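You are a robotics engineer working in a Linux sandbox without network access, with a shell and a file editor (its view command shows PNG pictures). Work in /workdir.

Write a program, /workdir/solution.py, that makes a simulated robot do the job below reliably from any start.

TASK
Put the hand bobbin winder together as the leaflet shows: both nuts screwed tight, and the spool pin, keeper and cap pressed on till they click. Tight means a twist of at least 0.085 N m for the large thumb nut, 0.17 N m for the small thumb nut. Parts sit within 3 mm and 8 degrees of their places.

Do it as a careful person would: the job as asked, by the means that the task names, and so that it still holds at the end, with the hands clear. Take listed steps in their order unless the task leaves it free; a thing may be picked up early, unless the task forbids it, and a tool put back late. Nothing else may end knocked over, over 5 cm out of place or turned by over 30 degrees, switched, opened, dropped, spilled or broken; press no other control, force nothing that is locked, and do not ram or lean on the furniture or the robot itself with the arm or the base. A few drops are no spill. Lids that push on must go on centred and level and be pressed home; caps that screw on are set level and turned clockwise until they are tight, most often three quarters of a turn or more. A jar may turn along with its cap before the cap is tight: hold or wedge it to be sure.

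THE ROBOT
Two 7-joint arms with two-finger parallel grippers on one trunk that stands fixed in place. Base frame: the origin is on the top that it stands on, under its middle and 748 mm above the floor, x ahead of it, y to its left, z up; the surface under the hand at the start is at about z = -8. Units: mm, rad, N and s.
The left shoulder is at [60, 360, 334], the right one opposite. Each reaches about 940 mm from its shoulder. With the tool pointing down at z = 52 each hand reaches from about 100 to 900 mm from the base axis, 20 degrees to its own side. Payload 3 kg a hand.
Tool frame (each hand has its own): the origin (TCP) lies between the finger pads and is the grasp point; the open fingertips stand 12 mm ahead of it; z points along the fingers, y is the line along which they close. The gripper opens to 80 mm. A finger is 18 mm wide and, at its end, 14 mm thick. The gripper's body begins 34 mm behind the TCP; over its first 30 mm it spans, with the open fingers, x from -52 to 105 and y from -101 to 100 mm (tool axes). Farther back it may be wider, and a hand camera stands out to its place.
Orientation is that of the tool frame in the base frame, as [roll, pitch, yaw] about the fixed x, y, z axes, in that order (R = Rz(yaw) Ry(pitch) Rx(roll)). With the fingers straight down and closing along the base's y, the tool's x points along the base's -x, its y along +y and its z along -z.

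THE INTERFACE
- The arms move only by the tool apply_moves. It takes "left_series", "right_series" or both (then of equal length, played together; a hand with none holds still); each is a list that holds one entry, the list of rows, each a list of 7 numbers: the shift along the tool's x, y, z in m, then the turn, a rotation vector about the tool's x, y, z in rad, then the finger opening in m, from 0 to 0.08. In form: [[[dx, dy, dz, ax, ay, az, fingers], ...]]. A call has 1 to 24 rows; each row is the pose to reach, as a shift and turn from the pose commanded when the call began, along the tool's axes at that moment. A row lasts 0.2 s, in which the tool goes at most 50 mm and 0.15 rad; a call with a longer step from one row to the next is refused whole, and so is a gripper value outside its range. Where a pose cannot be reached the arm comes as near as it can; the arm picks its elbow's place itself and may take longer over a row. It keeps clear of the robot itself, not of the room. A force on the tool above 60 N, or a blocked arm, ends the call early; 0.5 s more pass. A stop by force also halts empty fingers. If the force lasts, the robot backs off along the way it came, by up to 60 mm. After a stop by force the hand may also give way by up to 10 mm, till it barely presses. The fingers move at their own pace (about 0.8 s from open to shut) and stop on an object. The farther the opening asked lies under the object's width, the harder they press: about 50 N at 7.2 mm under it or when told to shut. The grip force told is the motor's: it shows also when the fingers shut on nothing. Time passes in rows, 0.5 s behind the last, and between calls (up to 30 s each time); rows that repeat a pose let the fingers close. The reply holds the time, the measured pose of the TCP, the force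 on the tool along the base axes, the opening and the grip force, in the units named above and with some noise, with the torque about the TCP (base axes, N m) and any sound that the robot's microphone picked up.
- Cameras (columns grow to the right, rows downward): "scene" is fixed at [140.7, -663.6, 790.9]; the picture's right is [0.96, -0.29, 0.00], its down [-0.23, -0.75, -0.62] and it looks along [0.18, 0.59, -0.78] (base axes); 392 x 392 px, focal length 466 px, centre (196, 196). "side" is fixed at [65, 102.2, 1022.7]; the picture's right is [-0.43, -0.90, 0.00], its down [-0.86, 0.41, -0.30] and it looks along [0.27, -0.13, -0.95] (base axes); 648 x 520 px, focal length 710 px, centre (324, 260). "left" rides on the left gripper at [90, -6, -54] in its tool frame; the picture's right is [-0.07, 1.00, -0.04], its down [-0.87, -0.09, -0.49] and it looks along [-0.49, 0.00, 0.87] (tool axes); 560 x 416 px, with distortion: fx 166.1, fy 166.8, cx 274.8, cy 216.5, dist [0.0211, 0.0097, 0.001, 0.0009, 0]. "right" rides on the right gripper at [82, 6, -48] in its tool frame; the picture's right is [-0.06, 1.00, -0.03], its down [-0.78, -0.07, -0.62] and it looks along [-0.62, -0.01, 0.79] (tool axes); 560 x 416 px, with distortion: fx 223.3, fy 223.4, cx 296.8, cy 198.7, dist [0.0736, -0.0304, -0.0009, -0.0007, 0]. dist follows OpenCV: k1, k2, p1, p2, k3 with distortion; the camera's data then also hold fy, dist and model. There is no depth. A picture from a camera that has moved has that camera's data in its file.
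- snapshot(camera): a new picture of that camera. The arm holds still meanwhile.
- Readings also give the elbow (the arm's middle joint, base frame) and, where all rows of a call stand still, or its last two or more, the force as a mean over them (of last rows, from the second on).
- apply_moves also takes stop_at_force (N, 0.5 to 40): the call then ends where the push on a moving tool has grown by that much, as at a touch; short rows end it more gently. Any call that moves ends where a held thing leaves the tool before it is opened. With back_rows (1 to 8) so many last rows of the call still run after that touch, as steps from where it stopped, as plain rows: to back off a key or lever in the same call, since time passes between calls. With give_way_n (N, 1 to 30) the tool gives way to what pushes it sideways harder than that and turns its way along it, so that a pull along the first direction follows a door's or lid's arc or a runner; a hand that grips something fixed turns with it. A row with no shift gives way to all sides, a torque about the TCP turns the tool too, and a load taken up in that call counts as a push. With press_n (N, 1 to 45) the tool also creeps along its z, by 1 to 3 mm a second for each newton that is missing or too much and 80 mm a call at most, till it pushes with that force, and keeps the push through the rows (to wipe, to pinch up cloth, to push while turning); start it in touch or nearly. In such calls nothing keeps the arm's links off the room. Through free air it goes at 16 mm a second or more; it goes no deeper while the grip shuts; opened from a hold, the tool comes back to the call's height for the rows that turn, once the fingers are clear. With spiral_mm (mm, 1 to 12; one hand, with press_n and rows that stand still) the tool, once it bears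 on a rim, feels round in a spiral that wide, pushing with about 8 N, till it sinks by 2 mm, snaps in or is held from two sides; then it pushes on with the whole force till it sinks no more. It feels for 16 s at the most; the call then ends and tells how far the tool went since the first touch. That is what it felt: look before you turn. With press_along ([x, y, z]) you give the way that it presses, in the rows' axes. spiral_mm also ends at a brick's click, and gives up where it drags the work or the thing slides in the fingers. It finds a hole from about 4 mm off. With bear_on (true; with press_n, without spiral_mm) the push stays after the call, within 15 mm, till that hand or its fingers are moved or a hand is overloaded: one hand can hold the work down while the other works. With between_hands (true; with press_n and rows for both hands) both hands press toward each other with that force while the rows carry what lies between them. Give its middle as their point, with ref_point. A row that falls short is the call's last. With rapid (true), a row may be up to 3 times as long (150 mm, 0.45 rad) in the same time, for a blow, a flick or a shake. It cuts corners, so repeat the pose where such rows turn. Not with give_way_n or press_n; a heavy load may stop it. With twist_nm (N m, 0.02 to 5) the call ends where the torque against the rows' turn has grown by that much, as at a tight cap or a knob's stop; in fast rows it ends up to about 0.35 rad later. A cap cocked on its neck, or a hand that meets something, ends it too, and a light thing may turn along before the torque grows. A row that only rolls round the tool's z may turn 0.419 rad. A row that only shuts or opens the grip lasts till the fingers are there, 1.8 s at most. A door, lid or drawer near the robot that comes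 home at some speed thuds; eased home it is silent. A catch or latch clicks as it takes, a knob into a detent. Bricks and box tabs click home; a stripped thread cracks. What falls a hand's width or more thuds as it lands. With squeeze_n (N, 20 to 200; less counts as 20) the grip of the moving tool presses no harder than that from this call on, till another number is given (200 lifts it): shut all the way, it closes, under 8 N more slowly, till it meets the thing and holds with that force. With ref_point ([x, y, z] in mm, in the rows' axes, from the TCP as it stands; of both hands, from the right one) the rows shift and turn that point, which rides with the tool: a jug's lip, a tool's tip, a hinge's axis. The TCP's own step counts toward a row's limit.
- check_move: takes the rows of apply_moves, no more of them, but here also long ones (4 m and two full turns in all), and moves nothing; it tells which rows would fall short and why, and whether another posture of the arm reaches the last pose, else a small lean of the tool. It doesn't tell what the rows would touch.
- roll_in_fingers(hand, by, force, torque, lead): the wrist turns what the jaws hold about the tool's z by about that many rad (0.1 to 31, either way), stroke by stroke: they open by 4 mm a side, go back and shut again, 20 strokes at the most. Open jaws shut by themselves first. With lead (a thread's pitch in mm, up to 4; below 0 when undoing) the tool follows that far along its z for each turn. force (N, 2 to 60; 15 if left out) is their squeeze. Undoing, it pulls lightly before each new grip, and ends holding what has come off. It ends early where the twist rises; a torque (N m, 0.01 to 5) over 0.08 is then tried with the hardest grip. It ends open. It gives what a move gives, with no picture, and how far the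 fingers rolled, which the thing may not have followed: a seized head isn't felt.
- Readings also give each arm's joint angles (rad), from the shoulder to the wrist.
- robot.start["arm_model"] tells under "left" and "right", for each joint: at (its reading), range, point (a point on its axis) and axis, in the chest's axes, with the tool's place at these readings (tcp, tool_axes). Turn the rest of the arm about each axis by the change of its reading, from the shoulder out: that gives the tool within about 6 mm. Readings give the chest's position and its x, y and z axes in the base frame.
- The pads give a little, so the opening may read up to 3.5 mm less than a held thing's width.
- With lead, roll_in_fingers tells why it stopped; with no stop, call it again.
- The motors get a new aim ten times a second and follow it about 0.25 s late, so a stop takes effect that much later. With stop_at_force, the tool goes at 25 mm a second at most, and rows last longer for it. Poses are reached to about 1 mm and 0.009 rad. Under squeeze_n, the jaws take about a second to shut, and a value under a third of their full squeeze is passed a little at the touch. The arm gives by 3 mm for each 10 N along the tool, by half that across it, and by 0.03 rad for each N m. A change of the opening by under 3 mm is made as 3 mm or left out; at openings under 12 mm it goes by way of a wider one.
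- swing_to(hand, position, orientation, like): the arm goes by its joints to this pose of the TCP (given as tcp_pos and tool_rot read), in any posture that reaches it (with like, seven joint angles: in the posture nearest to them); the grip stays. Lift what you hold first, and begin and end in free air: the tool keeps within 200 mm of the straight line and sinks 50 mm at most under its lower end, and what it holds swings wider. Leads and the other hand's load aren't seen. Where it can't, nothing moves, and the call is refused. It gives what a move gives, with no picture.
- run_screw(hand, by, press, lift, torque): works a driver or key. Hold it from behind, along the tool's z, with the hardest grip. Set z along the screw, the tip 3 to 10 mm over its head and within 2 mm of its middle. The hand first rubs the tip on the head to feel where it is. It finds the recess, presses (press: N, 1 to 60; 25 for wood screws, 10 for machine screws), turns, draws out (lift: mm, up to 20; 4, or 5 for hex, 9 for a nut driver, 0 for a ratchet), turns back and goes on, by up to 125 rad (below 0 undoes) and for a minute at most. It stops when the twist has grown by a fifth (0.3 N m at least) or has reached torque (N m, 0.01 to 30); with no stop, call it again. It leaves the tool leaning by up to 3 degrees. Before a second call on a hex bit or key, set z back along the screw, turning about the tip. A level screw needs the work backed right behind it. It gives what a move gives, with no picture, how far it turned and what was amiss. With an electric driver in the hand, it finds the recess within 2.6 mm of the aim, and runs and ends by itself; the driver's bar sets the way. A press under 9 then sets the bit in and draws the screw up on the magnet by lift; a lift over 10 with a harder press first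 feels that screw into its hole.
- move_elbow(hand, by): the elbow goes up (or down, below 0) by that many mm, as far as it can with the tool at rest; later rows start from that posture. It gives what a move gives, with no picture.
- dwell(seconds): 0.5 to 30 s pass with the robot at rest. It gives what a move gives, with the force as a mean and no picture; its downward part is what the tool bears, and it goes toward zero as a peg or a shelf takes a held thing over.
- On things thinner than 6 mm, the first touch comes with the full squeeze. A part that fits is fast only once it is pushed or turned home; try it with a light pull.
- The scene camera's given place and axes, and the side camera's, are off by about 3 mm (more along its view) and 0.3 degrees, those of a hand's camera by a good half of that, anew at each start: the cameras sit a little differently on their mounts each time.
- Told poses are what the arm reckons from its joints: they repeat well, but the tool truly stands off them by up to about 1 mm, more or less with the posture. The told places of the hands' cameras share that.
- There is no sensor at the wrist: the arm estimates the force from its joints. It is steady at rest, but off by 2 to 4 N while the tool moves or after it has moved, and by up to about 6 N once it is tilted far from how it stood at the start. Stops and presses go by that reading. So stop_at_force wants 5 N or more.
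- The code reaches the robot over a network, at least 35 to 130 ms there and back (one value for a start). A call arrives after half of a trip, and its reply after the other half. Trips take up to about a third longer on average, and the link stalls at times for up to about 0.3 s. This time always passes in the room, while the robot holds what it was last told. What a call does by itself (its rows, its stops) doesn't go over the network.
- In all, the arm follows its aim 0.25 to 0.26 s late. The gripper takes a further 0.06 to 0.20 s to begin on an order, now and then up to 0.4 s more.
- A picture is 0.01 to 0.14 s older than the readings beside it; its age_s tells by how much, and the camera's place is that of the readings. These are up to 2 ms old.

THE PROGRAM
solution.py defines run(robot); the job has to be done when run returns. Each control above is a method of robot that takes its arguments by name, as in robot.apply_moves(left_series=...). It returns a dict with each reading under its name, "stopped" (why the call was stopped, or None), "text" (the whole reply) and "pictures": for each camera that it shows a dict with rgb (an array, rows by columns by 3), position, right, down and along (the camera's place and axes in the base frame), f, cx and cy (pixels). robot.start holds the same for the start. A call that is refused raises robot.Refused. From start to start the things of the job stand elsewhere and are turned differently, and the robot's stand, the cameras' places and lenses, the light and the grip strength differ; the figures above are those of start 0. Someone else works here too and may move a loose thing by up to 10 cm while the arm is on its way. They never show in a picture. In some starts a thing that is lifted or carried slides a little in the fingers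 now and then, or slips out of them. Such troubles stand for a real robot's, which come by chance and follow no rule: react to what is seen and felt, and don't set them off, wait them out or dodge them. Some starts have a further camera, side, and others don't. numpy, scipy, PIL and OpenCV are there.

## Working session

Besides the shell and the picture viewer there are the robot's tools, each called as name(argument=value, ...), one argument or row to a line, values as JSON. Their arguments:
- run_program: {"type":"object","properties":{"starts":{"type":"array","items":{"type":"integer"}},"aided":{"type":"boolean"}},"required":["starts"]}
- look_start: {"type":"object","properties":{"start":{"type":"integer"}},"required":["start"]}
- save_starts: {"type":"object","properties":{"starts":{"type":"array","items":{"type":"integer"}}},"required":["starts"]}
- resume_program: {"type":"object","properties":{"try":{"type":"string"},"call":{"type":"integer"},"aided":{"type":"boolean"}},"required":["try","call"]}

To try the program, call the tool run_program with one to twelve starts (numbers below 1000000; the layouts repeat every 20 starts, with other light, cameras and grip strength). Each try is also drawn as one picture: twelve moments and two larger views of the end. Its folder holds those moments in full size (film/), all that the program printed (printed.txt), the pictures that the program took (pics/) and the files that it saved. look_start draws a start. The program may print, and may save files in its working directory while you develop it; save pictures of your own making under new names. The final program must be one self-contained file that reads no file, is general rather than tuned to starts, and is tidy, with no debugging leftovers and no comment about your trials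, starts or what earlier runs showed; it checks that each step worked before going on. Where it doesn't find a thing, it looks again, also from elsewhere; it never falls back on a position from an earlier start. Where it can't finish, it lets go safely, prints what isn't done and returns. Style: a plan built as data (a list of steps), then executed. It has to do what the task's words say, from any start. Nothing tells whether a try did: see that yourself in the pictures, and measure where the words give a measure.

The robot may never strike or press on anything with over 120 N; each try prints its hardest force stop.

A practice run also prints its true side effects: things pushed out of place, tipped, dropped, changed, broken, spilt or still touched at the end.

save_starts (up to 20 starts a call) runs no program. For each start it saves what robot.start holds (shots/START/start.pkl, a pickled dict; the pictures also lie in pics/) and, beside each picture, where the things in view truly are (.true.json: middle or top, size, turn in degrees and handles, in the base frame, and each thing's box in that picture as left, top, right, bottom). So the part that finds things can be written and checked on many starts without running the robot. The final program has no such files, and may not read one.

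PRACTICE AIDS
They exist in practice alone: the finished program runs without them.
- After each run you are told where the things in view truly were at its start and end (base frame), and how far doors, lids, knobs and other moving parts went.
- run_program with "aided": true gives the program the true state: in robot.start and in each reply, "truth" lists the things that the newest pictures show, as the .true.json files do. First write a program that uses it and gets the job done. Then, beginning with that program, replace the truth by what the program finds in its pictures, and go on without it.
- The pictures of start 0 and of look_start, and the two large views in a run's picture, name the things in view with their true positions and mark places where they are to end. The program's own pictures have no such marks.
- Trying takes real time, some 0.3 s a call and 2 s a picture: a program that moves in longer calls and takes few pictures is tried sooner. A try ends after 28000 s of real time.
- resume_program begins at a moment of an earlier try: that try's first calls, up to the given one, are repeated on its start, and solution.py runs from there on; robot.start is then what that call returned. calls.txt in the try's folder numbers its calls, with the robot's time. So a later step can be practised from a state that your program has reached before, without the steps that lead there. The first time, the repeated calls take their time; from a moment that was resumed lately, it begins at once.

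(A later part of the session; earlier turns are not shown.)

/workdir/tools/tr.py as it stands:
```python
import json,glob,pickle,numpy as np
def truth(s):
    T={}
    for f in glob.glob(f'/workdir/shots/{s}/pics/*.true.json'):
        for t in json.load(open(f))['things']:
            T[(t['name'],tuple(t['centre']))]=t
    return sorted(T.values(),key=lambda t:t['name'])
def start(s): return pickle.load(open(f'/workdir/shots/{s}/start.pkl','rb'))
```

View /workdir/v/scenes.png

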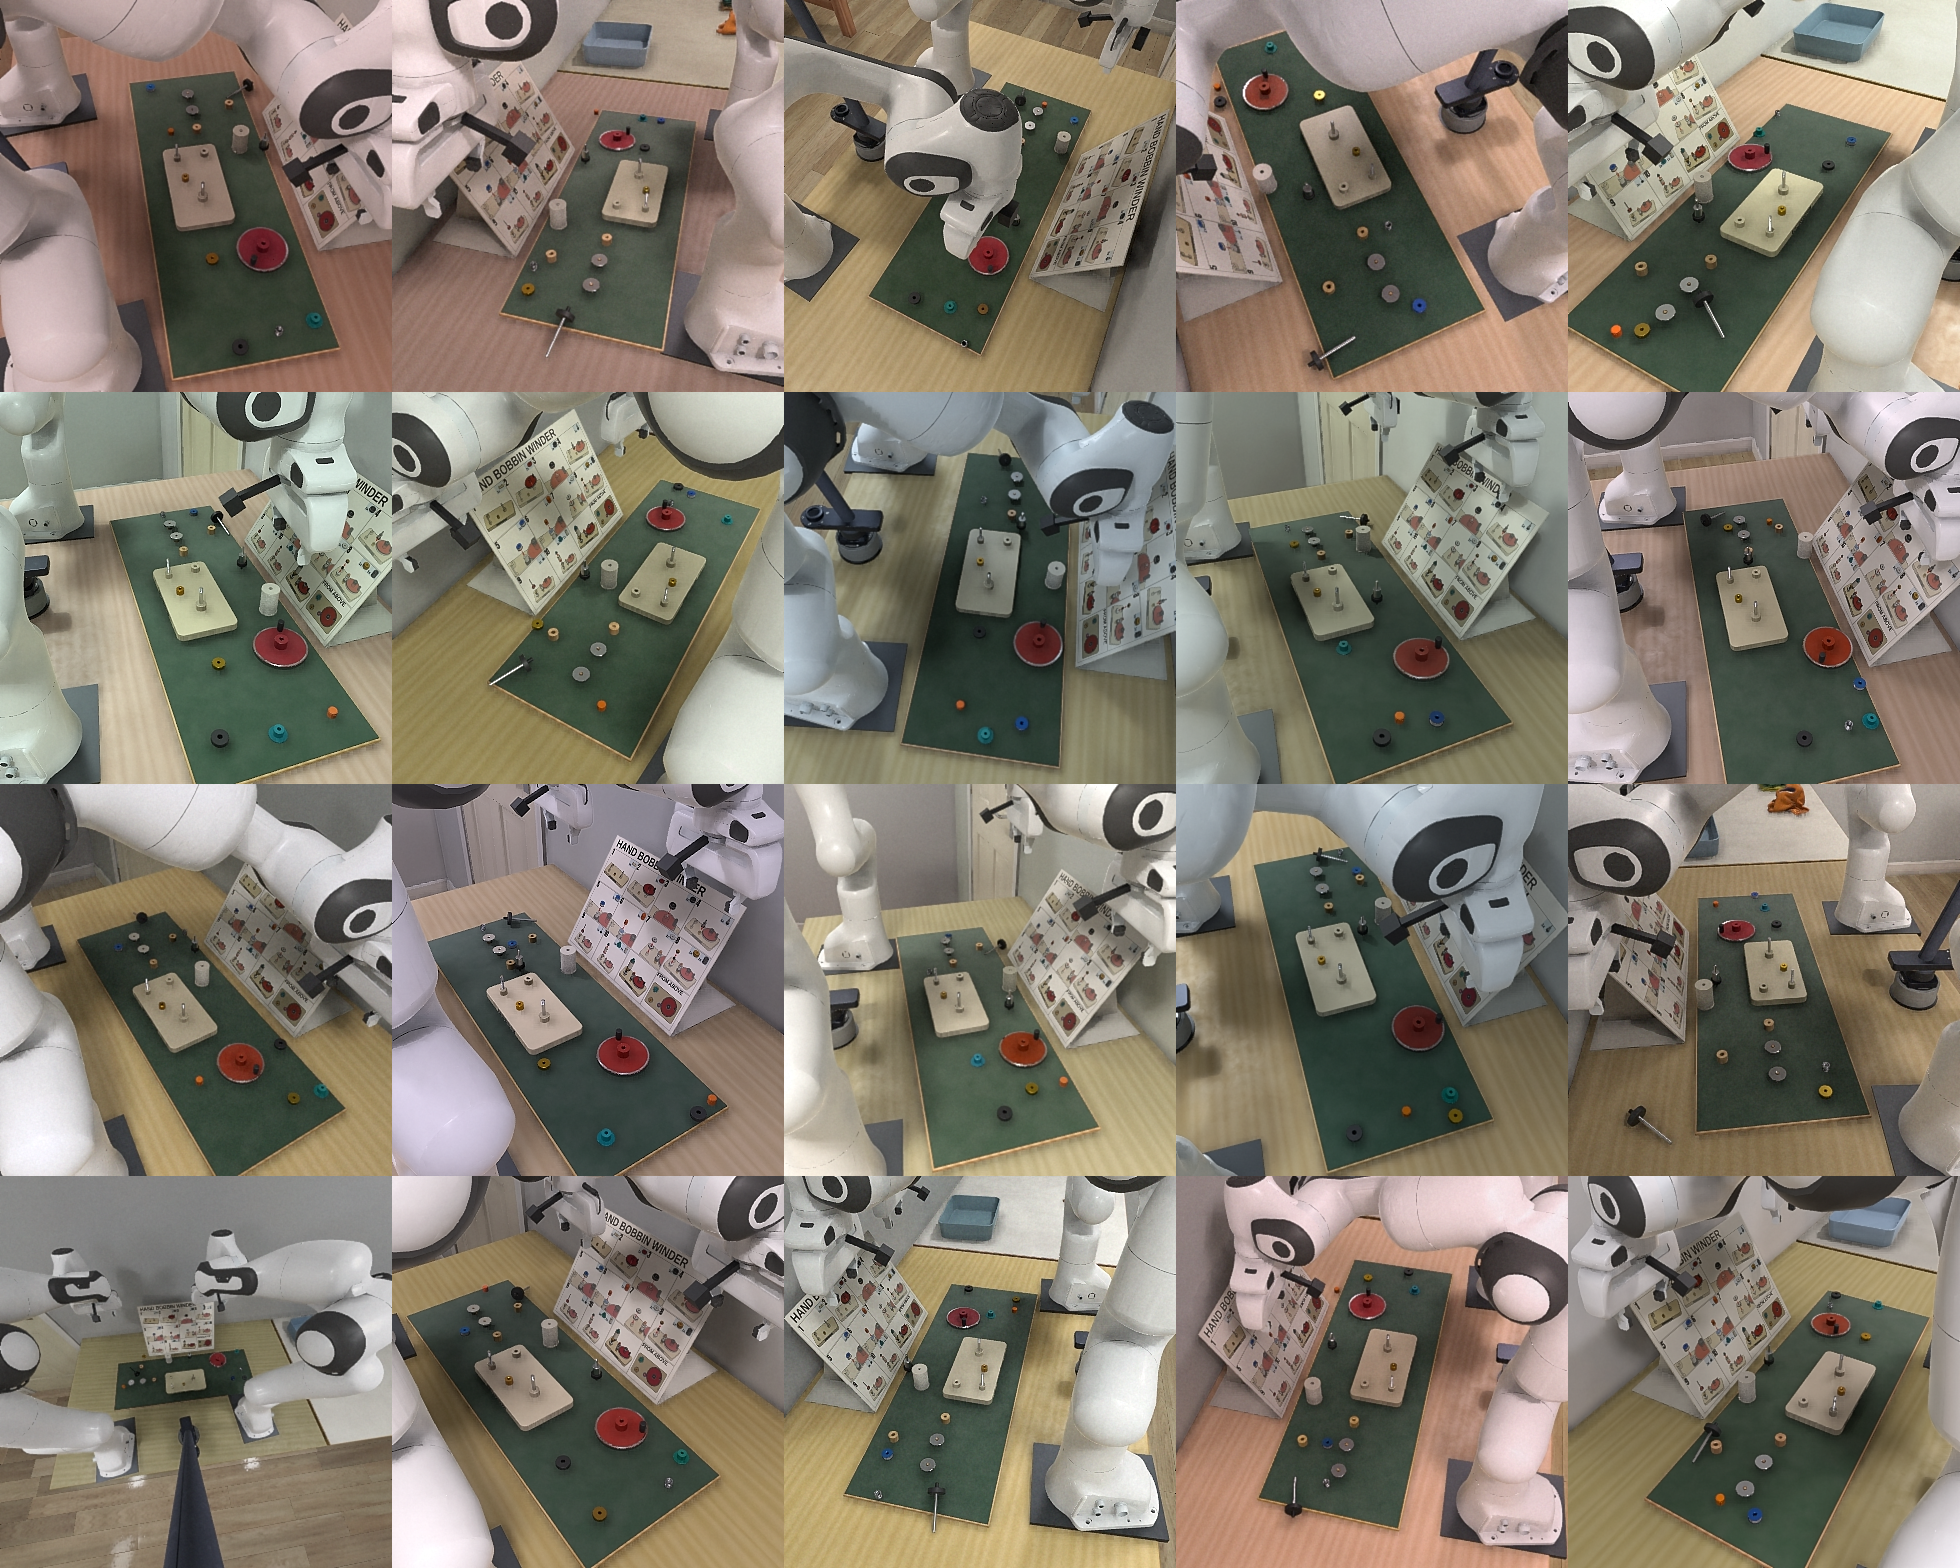

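```bash
cd /workdir; cat > tools/lib0.py <<'E'
import numpy as np, cv2, pickle
from scipy.spatial.transform import Rotation as Rot

def Rz(a): return Rot.from_rotvec([0,0,a]).as_matrix()
def Ry(a): return Rot.from_rotvec([0,a,0]).as_matrix()
def Rx(a): return Rot.from_rotvec([a,0,0]).as_matrix()
DOWN=np.diag([-1.,1,-1])
class Arm:
    def __init__(s,robot,hand):
        s.robot=robot; s.hand=hand; s.read(robot.start); s.g=s.width
    def read(s,r):
        h=s.hand; s.last=r
        s.p=np.array(r[h+'_tcp_pos'],float); s.R=Rot.from_euler('xyz',r[h+'_tool_rot']).as_matrix()
        s.width=r[h+'_grip_width']; s.f=np.array(r[h+'_ft_force'])
        return r
    def rows(s,p,R,g,step=45,turn=0.14):
        d=s.R.T@(np.array(p)-s.p); w=Rot.from_matrix(s.R.T@R).as_rotvec()
        n=int(max(1,np.ceil(np.linalg.norm(d)/step),np.ceil(np.linalg.norm(w)/turn)))
        return [[*(d*k/n/1000),*(w*k/n),g/1000] for k in range(1,n+1)]
    def go(s,p=None,R=None,g=None,step=45,hold=0,**kw):
        p=s.p if p is None else p; R=s.R if R is None else R
        if g is not None: s.g=g
        while True:
            rows=s.rows(p,R,min(s.g,80),step)
            rows+= [rows[-1]]*hold
            r=s.read(s.robot.apply_moves(**{s.hand+'_series':[[[float(x) for x in q] for q in rows[:24]]]},**kw))
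            if len(rows)<=24 or r['stopped']: return r
    def snap(s):
        r=s.robot.snapshot(camera=s.hand); return r['pictures'][s.hand]
def cam_in_tool(robot,a):
    c=robot.start['pictures'][a.hand]
    r=robot.start; p=np.array(r[a.hand+'_tcp_pos']); R=Rot.from_euler('xyz',r[a.hand+'_tool_rot']).as_matrix()
    return R.T@(c['position']-p), R.T@np.array([c['right'],c['down'],c['along']]).T
E
cat > tools/e1.py <<'E'
def run(robot):
    T={t['name']:t for t in robot.start['truth']}
    print(robot.start['truth'])
    L=Arm(robot,'left'); Rr=Arm(robot,'right')
    a=L if robot.start['pictures']['left']['f']>robot.start['pictures']['right']['f'] else Rr
    o=Rr if a is L else L
    sg=1 if o is L else -1
    r=o.go([350,sg*520,330],DOWN); print(r['text'], list(r['pictures']))
    lf=T['bobbin winder leaflet']; c=np.array(lf['centre']); yaw=np.radians(lf['yaw']+90)
    cp,cR=cam_in_tool(robot,a); print(cp,cR)
    tilt=np.arcsin(-cR[0,2])
    R=Rz(yaw)@Ry(-(np.radians(58)-tilt))@DOWN
    n=Rz(yaw)@np.array([-0.85,0,0.53]); up=Rz(yaw)@np.array([0.53,0,0.85]); lt=Rz(yaw)@np.array([0,1,0])
    a.go([450,a.p[1],340],R)
    for (u,v,d) in [(0,0,240),(110,55,150),(-110,55,150),(-110,-30,150),(110,-30,150)]:
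        C=c+n*d+up*v+lt*u
        r=a.go(C-R@cp,R,80); print(r['stopped'],a.p, C-R@cp)
        a.snap()
    print(r['text'])
E
cat tools/lib0.py tools/e1.py > solution.py
```

```text
(no output)
```

run_program(
  starts=[4],
  aided=true,
)

```text
start 4: the program ran to its end; ended at 16 s after 12 calls; force stops 0; side effects: none; picture: runs/002_start4/film.png
truly, at the start (base frame, mm): crank wheel middle [492.0, -90.0, 28.0], turned -133.0 degrees; drive spindle middle [478.0, 149.0, 42.0], turned 17.0 degrees; long-arm bobbin middle [302.0, -272.0, 15.0], turned 26.0 degrees; tension disc middle [394.0, 303.0, 24.0], turned -98.0 degrees; tension disc middle [396.0, 372.0, 24.0], turned -91.0 degrees; tension spring middle [525.0, -300.0, 17.0], turned 72.0 degrees; large spool middle [512.0, 78.0, 40.0], turned 179.0 degrees; large thumb nut middle [313.0, -149.0, 16.0], turned -14.0 degrees; bobbin keeper middle [449.0, 437.0, 17.0], turned 13.0 degrees; small thumb nut middle [411.0, 416.0, 16.0], turned 30.0 degrees; spool pin middle [327.0, 337.0, 22.0], turned 148.0 degrees; spool cap middle [527.0, -199.0, 18.0], turned -155.0 degrees; bobbin winder leaflet middle [664.0, 43.0, 132.0], turned -91.0 degrees; winder base middle [355.0, 50.0, 48.0], turned -91.0 degrees; project board middle [389.0, 49.0, 14.0], turned -91.0 degrees
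truly, at the end (base frame, mm): crank wheel middle [492.0, -90.0, 28.0], turned -133.0 degrees; drive spindle middle [478.0, 149.0, 42.0], turned 17.0 degrees; long-arm bobbin middle [302.0, -272.0, 15.0], turned 26.0 degrees; tension disc middle [394.0, 303.0, 24.0], turned -98.0 degrees; tension disc middle [396.0, 372.0, 24.0], turned -91.0 degrees; tension spring middle [525.0, -300.0, 17.0], turned 72.0 degrees; large spool middle [512.0, 78.0, 40.0], turned 179.0 degrees; large thumb nut middle [313.0, -149.0, 16.0], turned -14.0 degrees; bobbin keeper middle [449.0, 437.0, 17.0], turned 13.0 degrees; small thumb nut middle [411.0, 416.0, 16.0], turned 30.0 degrees; spool pin middle [327.0, 337.0, 22.0], turned 148.0 degrees; spool cap middle [527.0, -199.0, 18.0], turned -155.0 degrees; bobbin winder leaflet middle [664.0, 43.0, 132.0], turned -91.0 degrees; project board middle [389.0, 49.0, 14.0], turned -91.0 degrees; winder base middle [355.0, 50.0, 48.0], turned -91.0 degrees
'yaw': -155.0, 'tilt': 0, 'foot_top_z': [10.0, 26.0]}, {'name': 'bobbin winder leaflet', 'centre': [664.0, 43.0, 132.0], 'size': [420.0, 193.0, 265.0], 'yaw': -91.0, 'tilt': 0, 'foot_top_z': [0.0, 265.0]}, {'name': 'winder base', 'centre': [355.0, 50.0, 48.0], 'size': [235.0, 129.0, 76.0], 'yaw': -91.0, 'tilt': 0, 'foot_top_z': [10.0, 86.0]}, {'name': 'project board', 'centre': [389.0, 49.0, 14.0], 'size': [842.0, 313.0, 28.0], 'yaw': -91.0, 'tilt': 0, 'foot_top_z': [0.0, 28.0]}]
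time: 3.8
left_tcp_pos: [451.9, 360.9, 302.8]
left_tool_rot: [3.142, 0.0, -3.14]
left_ft_force: [0.3, -0.5, -0.1]
left_moment: [-0.01, 0.06, 0.06]
left_grip_width: 80.1
left_finger_force: 0.0
left_joint angles: [-0.019, -0.445, 0.016, 2.604, 0.009, 0.981, -0.007]
left_elbow: [-1.0, 357.9, 655.0]
right_tcp_pos: [349.8, -519.7, 330.2]
right_tool_rot: [-3.141, 0.0, -3.14]
right_ft_force: [0.3, -0.8, -0.7]
right_moment: [0.03, 0.13, 0.01]
right_grip_width: 80.1
right_finger_force: 0.0
right_joint angles: [0.051, -0.789, -0.503, 2.698, -0.377, 1.192, -0.175]
right_elbow: [-110.9, -409.1, 608.0]
right joints allow a turn about the tool's z of: [3.491, -4.189]
chest position: [-0.1, 0.0, 334.0]
chest axes: [[1.0, 0.0, 0.0], [0.0, 1.0, 0.0], [0.0, 0.0, 1.0]] []
[ 85.50180275  -1.08549739 -53.19956224] [[ 0.09521614 -0.78196226 -0.61594079]
 [ 0.99457022  0.10100425  0.02543979]
 [ 0.04229487 -0.61494119  0.7873897 ]]
None [559.9  46.1 237.9] [558.56838129  45.9259785  238.41717129]
None [665.4 153.5 237.3] [666.12205499 154.06537822 237.46717129]
None [663.7 -64.5 238. ] [662.28252557 -65.90111471 237.46717129]
None [617.2 -65.1 164.9] [617.23938691 -65.1148838  165.21717129]
None [621.2 153.6 166.7] [621.07891632 154.85160913 165.21717129]
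time: 15.6
left_tcp_pos: [621.2, 153.6, 166.7]
left_tool_rot: [3.135, 0.353, 3.122]
left_ft_force: [-1.0, 0.4, 0.2]
left_moment: [0.01, 0.13, -0.24]
left_grip_width: 80.1
left_finger_force: 0.2
left_joint angles: [-0.035, 0.323, 0.356, 2.232, -0.684, 0.335, 0.888]
left_elbow: [233.8, 337.0, 609.2]
right_tcp_pos: [349.8, -519.9, 330.2]
right_tool_rot: [-3.141, 0.0, -3.14]
right_ft_force: [0.7, -1.2, 0.1]
right_moment: [0.07, 0.09, -0.04]
right_grip_width: 80.1
right_finger_force: 0.1
right_joint angles: [0.051, -0.789, -0.503, 2.698, -0.377, 1.192, -0.175]
right_elbow: [-111.0, -407.9, 608.2]
left joints allow a turn about the tool's z of: [4.887, -2.443]
chest position: [-0.1, 0.0, 334.0]
chest axes: [[1.0, 0.0, 0.0], [0.0, 1.0, 0.0], [0.0, 0.0, 1.0]]
```

```bash
cd /workdir; ls runs/002_start4 runs/002_start4/pics; cat runs/002_start4/calls.txt | cut -c1-200; python3 -c "
import cv2,glob,numpy as np
f=sorted(glob.glob('runs/002_start4/pics/*left.png'))
print(f)
I=[cv2.resize(cv2.imread(x)[::-1,::-1],None,fx=1.8,fy=1.8,interpolation=cv2.INTER_CUBIC) for x in f[-4:]]
cv2.imwrite('v/a.png',np.vstack([np.hstack(I[:2]),np.hstack(I[:1:-1])]))
"
```

```text
runs/002_start4:
calls.txt
film
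film.png
pics
printed.txt
solution.py

runs/002_start4/pics:
000_left.json
000_left.png
000_right.json
000_right.png
000_scene.json
000_scene.png
000_side.json
000_side.png
005_left.json
005_left.png
007_left.json
007_left.png
009_left.json
009_left.png
012_left.json
012_left.png
014_left.json
014_left.png
1 3.8 s apply_moves
2 4.9 s apply_moves
3 7.3 s apply_moves
4 7.3 s snapshot
5 9.5 s apply_moves
6 9.6 s snapshot
7 11.9 s apply_moves
8 12.0 s snapshot
9 13.1 s apply_moves
10 13.2 s snapshot
11 15.6 s apply_moves
12 15.6 s snapshot
['runs/002_start4/pics/000_left.png', 'runs/002_start4/pics/005_left.png', 'runs/002_start4/pics/007_left.png', 'runs/002_start4/pics/009_left.png', 'runs/002_start4/pics/012_left.png', 'runs/002_start4/pics/014_left.png']
```

View /workdir/v/a.png

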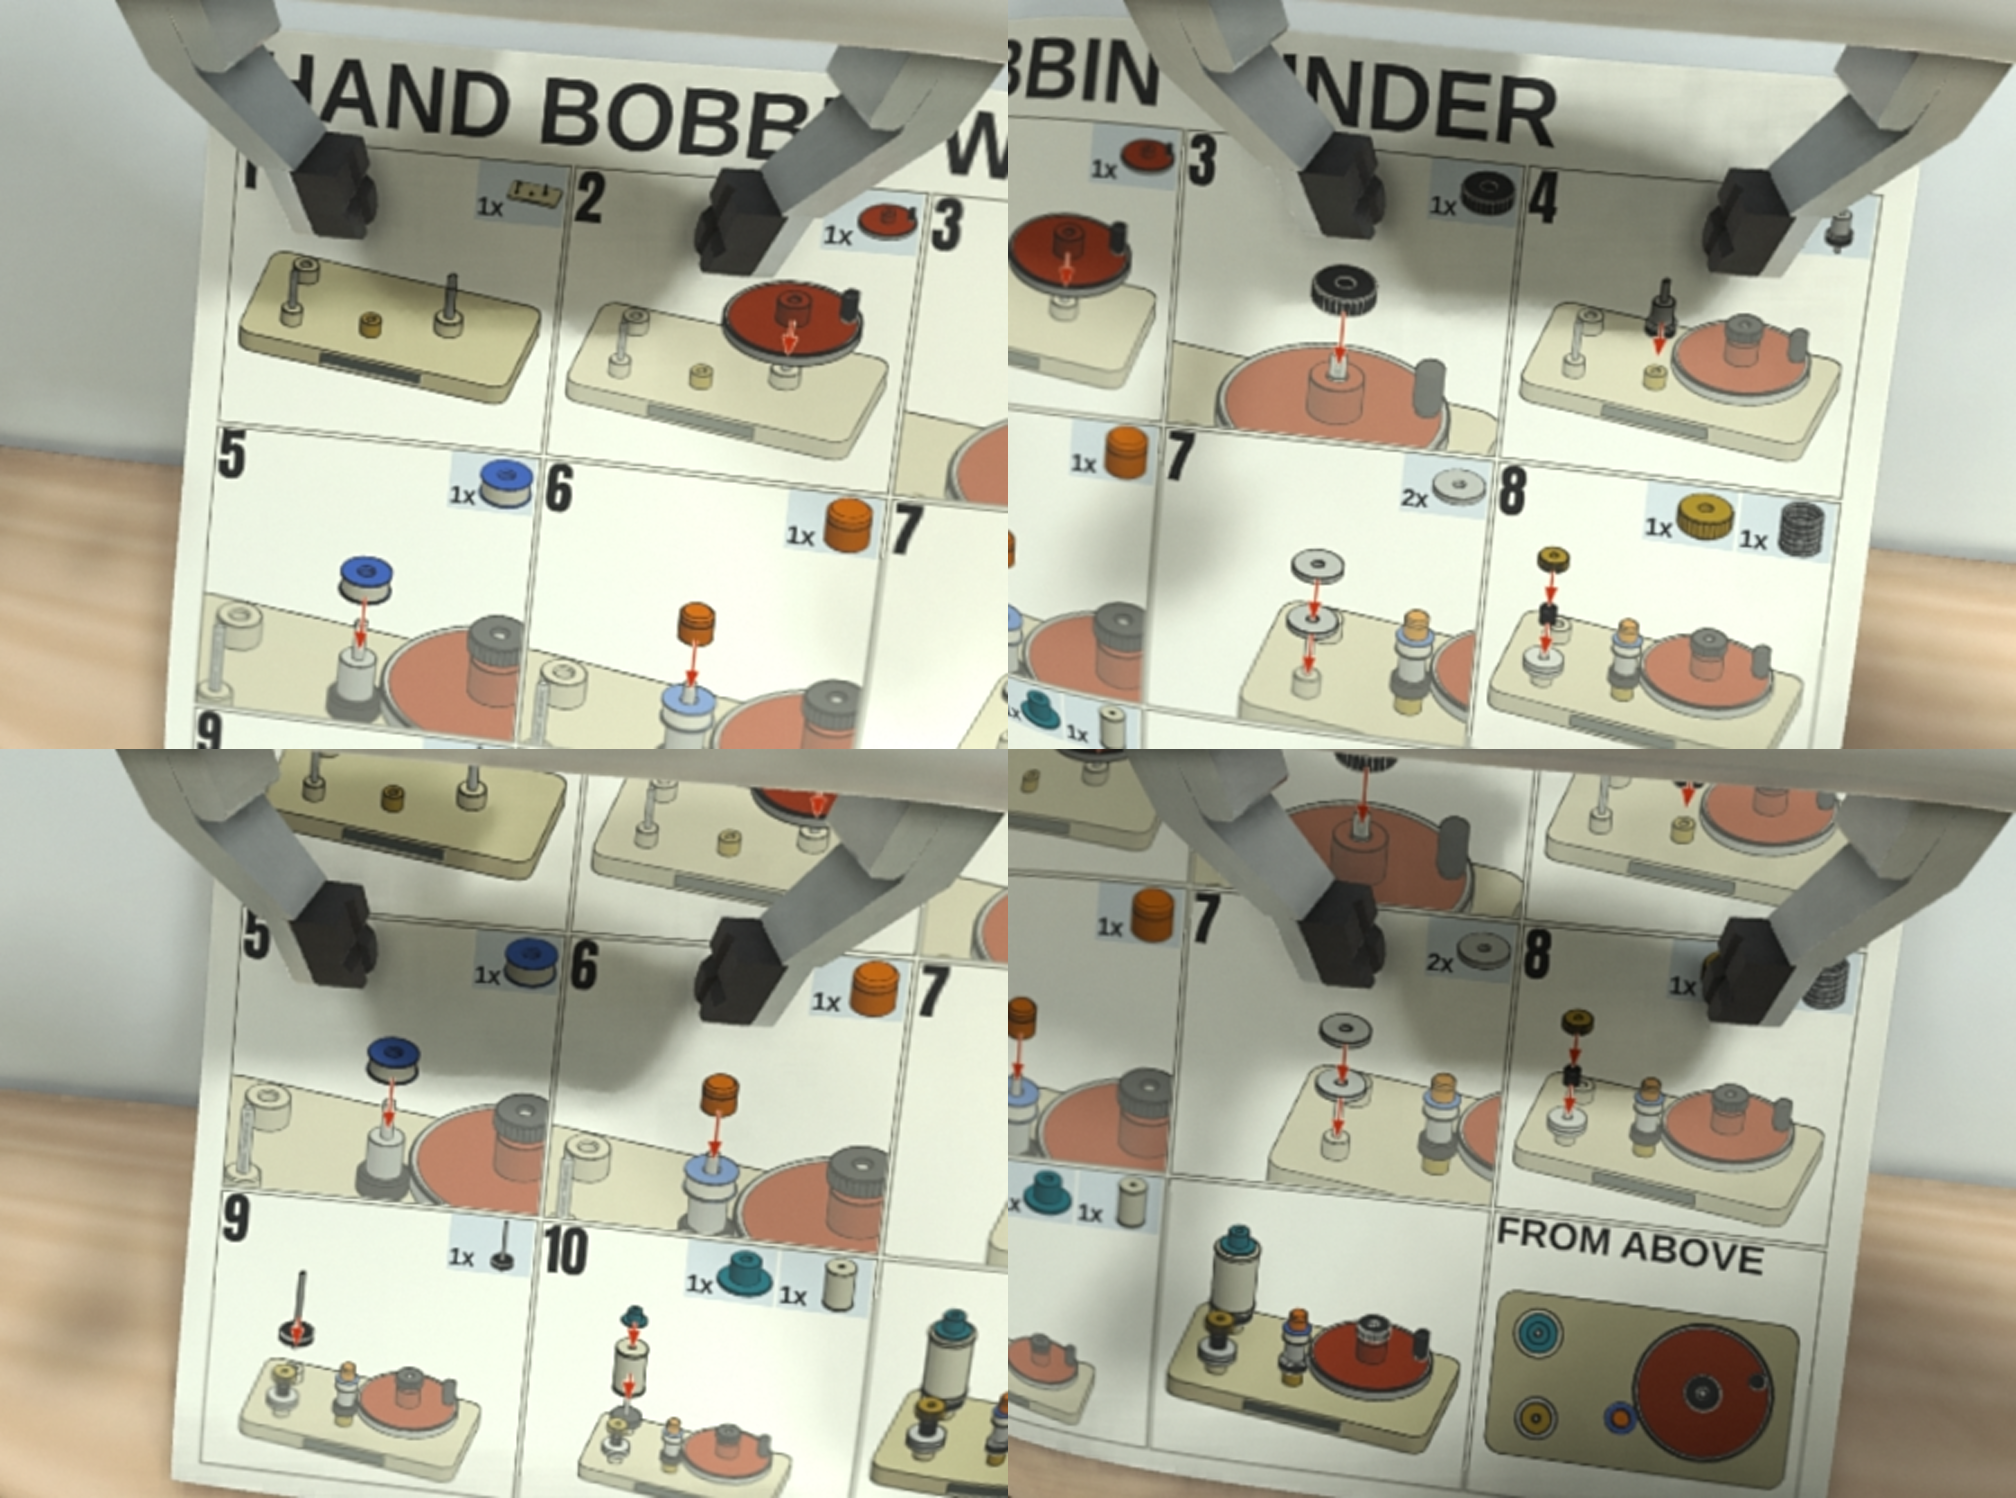

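```bash
cd /workdir; cat > tools/cam.py <<'E'
import numpy as np, cv2, json
def proj(c,P):
    P=np.asarray(P,float); d=P-np.array(c['position'])
    z=d@np.array(c['along']); x=d@np.array(c['right'])/z; y=d@np.array(c['down'])/z
    if 'dist' in c:
        k1,k2,p1,p2,k3=c['dist']; r2=x*x+y*y; k=1+k1*r2+k2*r2*r2+k3*r2**3
        x,y=x*k+2*p1*x*y+p2*(r2+2*x*x), y*k+p1*(r2+2*y*y)+2*p2*x*y
    return np.stack([c['f']*x+c['cx'],c.get('fy',c['f'])*y+c['cy']],-1)
def load(f):
    c=json.load(open(f[:-4]+'.json')); c['rgb']=cv2.imread(f)[:,:,::-1].copy()
    for k in ('position','right','down','along'): c[k]=np.array(c[k])
    return c
E
python3 -c "
import sys; sys.path.insert(0,'tools')
from tr import *; from cam import *; from lib0 import *
ims=[]
for s in range(20):
    st=start(s); lf=[t for t in truth(s) if 'leaflet' in t['name']][0]
    c=np.array(lf['centre']); yaw=np.radians(lf['yaw']+90)
    up=Rz(yaw)@np.array([0.48,0,0.877]); lt=Rz(yaw)@np.array([0,1,0]); c=c+Rz(yaw)@np.array([-25,0,0])
    v,u=np.mgrid[150:-150:280j,215:-215:390j]
    P=c+u[...,None]*lt+v[...,None]*up
    cm=st['pictures']['side']; q=proj(cm,P).astype(np.float32)
    ims.append(cv2.remap(cm['rgb'],q[...,0],q[...,1],cv2.INTER_CUBIC))
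M=np.vstack([np.hstack(ims[i*5:i*5+5]) for i in range(4)])
cv2.imwrite('v/a.png',M[:,:,::-1])
"
cat > tools/e2.py <<'E'
def run(robot):
    T=robot.start['truth']
    L=Arm(robot,'left'); Rr=Arm(robot,'right')
    out=[]
    for a,o,sg in ((L,Rr,-1),(Rr,L,1)):
        o.go([o.p[0],o.p[1],330]); o.go([350,sg*520,330],DOWN)
        a.go([400,a.p[1],330],DOWN)
        for t in T:
            c=np.array(t['centre'])
            if 'leaflet' in t['name'] or 'board' in t['name']: continue
            if (c[1]>0)!=(a is L): continue
            z=t['foot_top_z'][1]
            a.go([c[0],c[1],130],DOWN)
            for off in ([0,0,z+40],[-25,0,z+15]):
                if 'base' in t['name']: off=[off[0]*2+30,0,off[2]]
                r=a.go([c[0]+off[0],c[1],off[2]],DOWN)
                out.append((t,a.snap()))
            a.go([a.p[0],a.p[1],130],DOWN)
    pickle.dump(out,open('close.pkl','wb'))
E
cat tools/lib0.py tools/e2.py > solution.py
```

```text
(no output)
```

View /workdir/v/a.png

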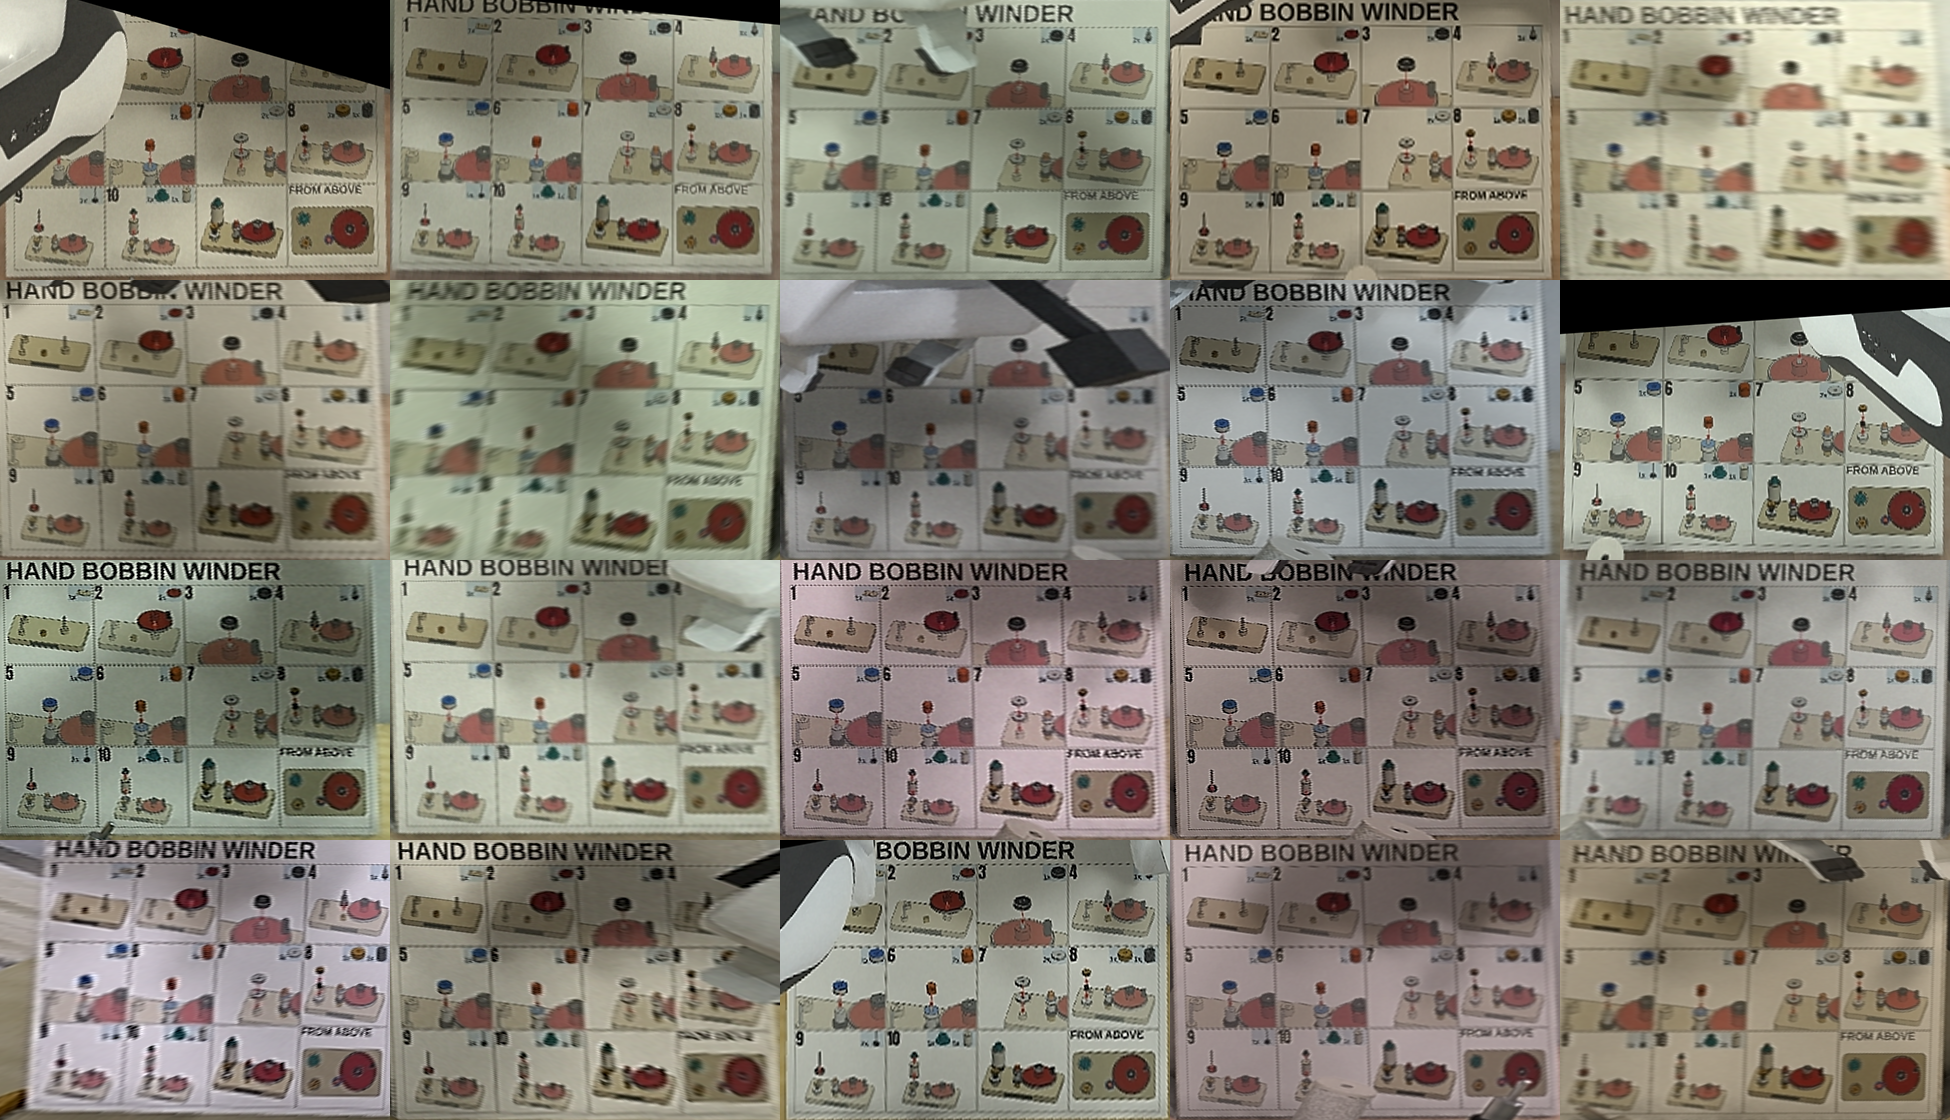

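run_program(
  starts=[4],
  aided=true,
)

```text
start 4: the program ran to its end; ended at 81 s after 84 calls; force stops 1, the hardest at 67 N; side effects: none; picture: runs/003_start4/film.png
truly, at the start (base frame, mm): crank wheel middle [492.0, -90.0, 28.0], turned -133.0 degrees; drive spindle middle [478.0, 149.0, 42.0], turned 17.0 degrees; long-arm bobbin middle [302.0, -272.0, 15.0], turned 26.0 degrees; tension disc middle [394.0, 303.0, 24.0], turned -98.0 degrees; tension disc middle [396.0, 372.0, 24.0], turned -91.0 degrees; tension spring middle [525.0, -300.0, 17.0], turned 72.0 degrees; large spool middle [512.0, 78.0, 40.0], turned 179.0 degrees; large thumb nut middle [313.0, -149.0, 16.0], turned -14.0 degrees; bobbin keeper middle [449.0, 437.0, 17.0], turned 13.0 degrees; small thumb nut middle [411.0, 416.0, 16.0], turned 30.0 degrees; spool pin middle [327.0, 337.0, 22.0], turned 148.0 degrees; spool cap middle [527.0, -199.0, 18.0], turned -155.0 degrees; bobbin winder leaflet middle [664.0, 43.0, 132.0], turned -91.0 degrees; winder base middle [355.0, 50.0, 48.0], turned -91.0 degrees; project board middle [389.0, 49.0, 14.0], turned -91.0 degrees
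truly, at the end (base frame, mm): crank wheel middle [492.0, -90.0, 28.0], turned -133.0 degrees; drive spindle middle [478.0, 149.0, 42.0], turned 17.0 degrees; long-arm bobbin middle [302.0, -272.0, 15.0], turned 26.0 degrees; tension disc middle [394.0, 303.0, 24.0], turned -98.0 degrees; tension disc middle [396.0, 372.0, 24.0], turned -91.0 degrees; tension spring middle [525.0, -300.0, 17.0], turned 72.0 degrees; large spool middle [512.0, 78.0, 40.0], turned 179.0 degrees; large thumb nut middle [313.0, -149.0, 16.0], turned -14.0 degrees; bobbin keeper middle [449.0, 437.0, 17.0], turned 13.0 degrees; small thumb nut middle [411.0, 416.0, 16.0], turned 30.0 degrees; spool pin middle [321.0, 334.0, 22.0], turned -170.0 degrees; spool cap middle [527.0, -199.0, 18.0], turned -155.0 degrees; bobbin winder leaflet middle [664.0, 43.0, 132.0], turned -91.0 degrees; project board middle [389.0, 49.0, 14.0], turned -91.0 degrees; winder base middle [355.0, 50.0, 48.0], turned -91.0 degrees
```

```bash
cd /workdir; grep -v -E "apply_moves$|snapshot$" runs/003_start4/calls.txt; python3 -c "
import sys; sys.path.insert(0,'tools')
from cam import *; import pickle
D=pickle.load(open('runs/003_start4/close.pkl','rb'))
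ims=[]
for t,c in D:
    print(t['name'],c['position'])
for t,c in D[1::2]:
    q=proj(c,t['centre']); w=110 if max(t['size'])<40 else (200 if max(t['size'])<80 else 330)
    im=cv2.getRectSubPix(c['rgb'],(w,w),tuple(q))[::-1,::-1]
    ims.append(cv2.resize(im,(390,390),interpolation=cv2.INTER_CUBIC))
while len(ims)<15: ims.append(ims[0]*0)
M=np.vstack([np.hstack(ims[i*5:i*5+5]) for i in range(3)])
cv2.imwrite('v/a.png',M[:,:,::-1])
"
```

```text
drive spindle [393.7 148.9 167.1]
drive spindle [367.1 146.3 141.7]
tension disc [308.  302.  119.5]
tension disc [284.3 302.2  94.5]
tension disc [311.1 370.4 119.6]
tension disc [284.6 370.2  93.8]
large spool [426.9  77.4 163.5]
large spool [402.7  76.1 137.7]
bobbin keeper [363.8 435.  117.3]
bobbin keeper [338.6 435.4  92.3]
small thumb nut [325.3 414.4 115.3]
small thumb nut [301.7 415.6  93.8]
spool pin [242.5 335.6 143.7]
spool pin [216.7 335.5 117.3]
winder base [299.2  49.4 178.6]
winder base [249.3  48.7 154.8]
crank wheel [405.1 -88.3 135.6]
crank wheel [379.8 -88.1 111.8]
long-arm bobbin [ 215.4 -269.3  110.3]
long-arm bobbin [ 189.3 -270.2   85.6]
tension spring [ 437.4 -297.4  115.3]
tension spring [ 412.8 -299.1   91.7]
large thumb nut [ 225.1 -146.8  113.8]
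large thumb nut [ 200.4 -147.1   88.4]
spool cap [ 440.1 -196.7  117. ]
spool cap [ 414.4 -196.8   90.8]
```

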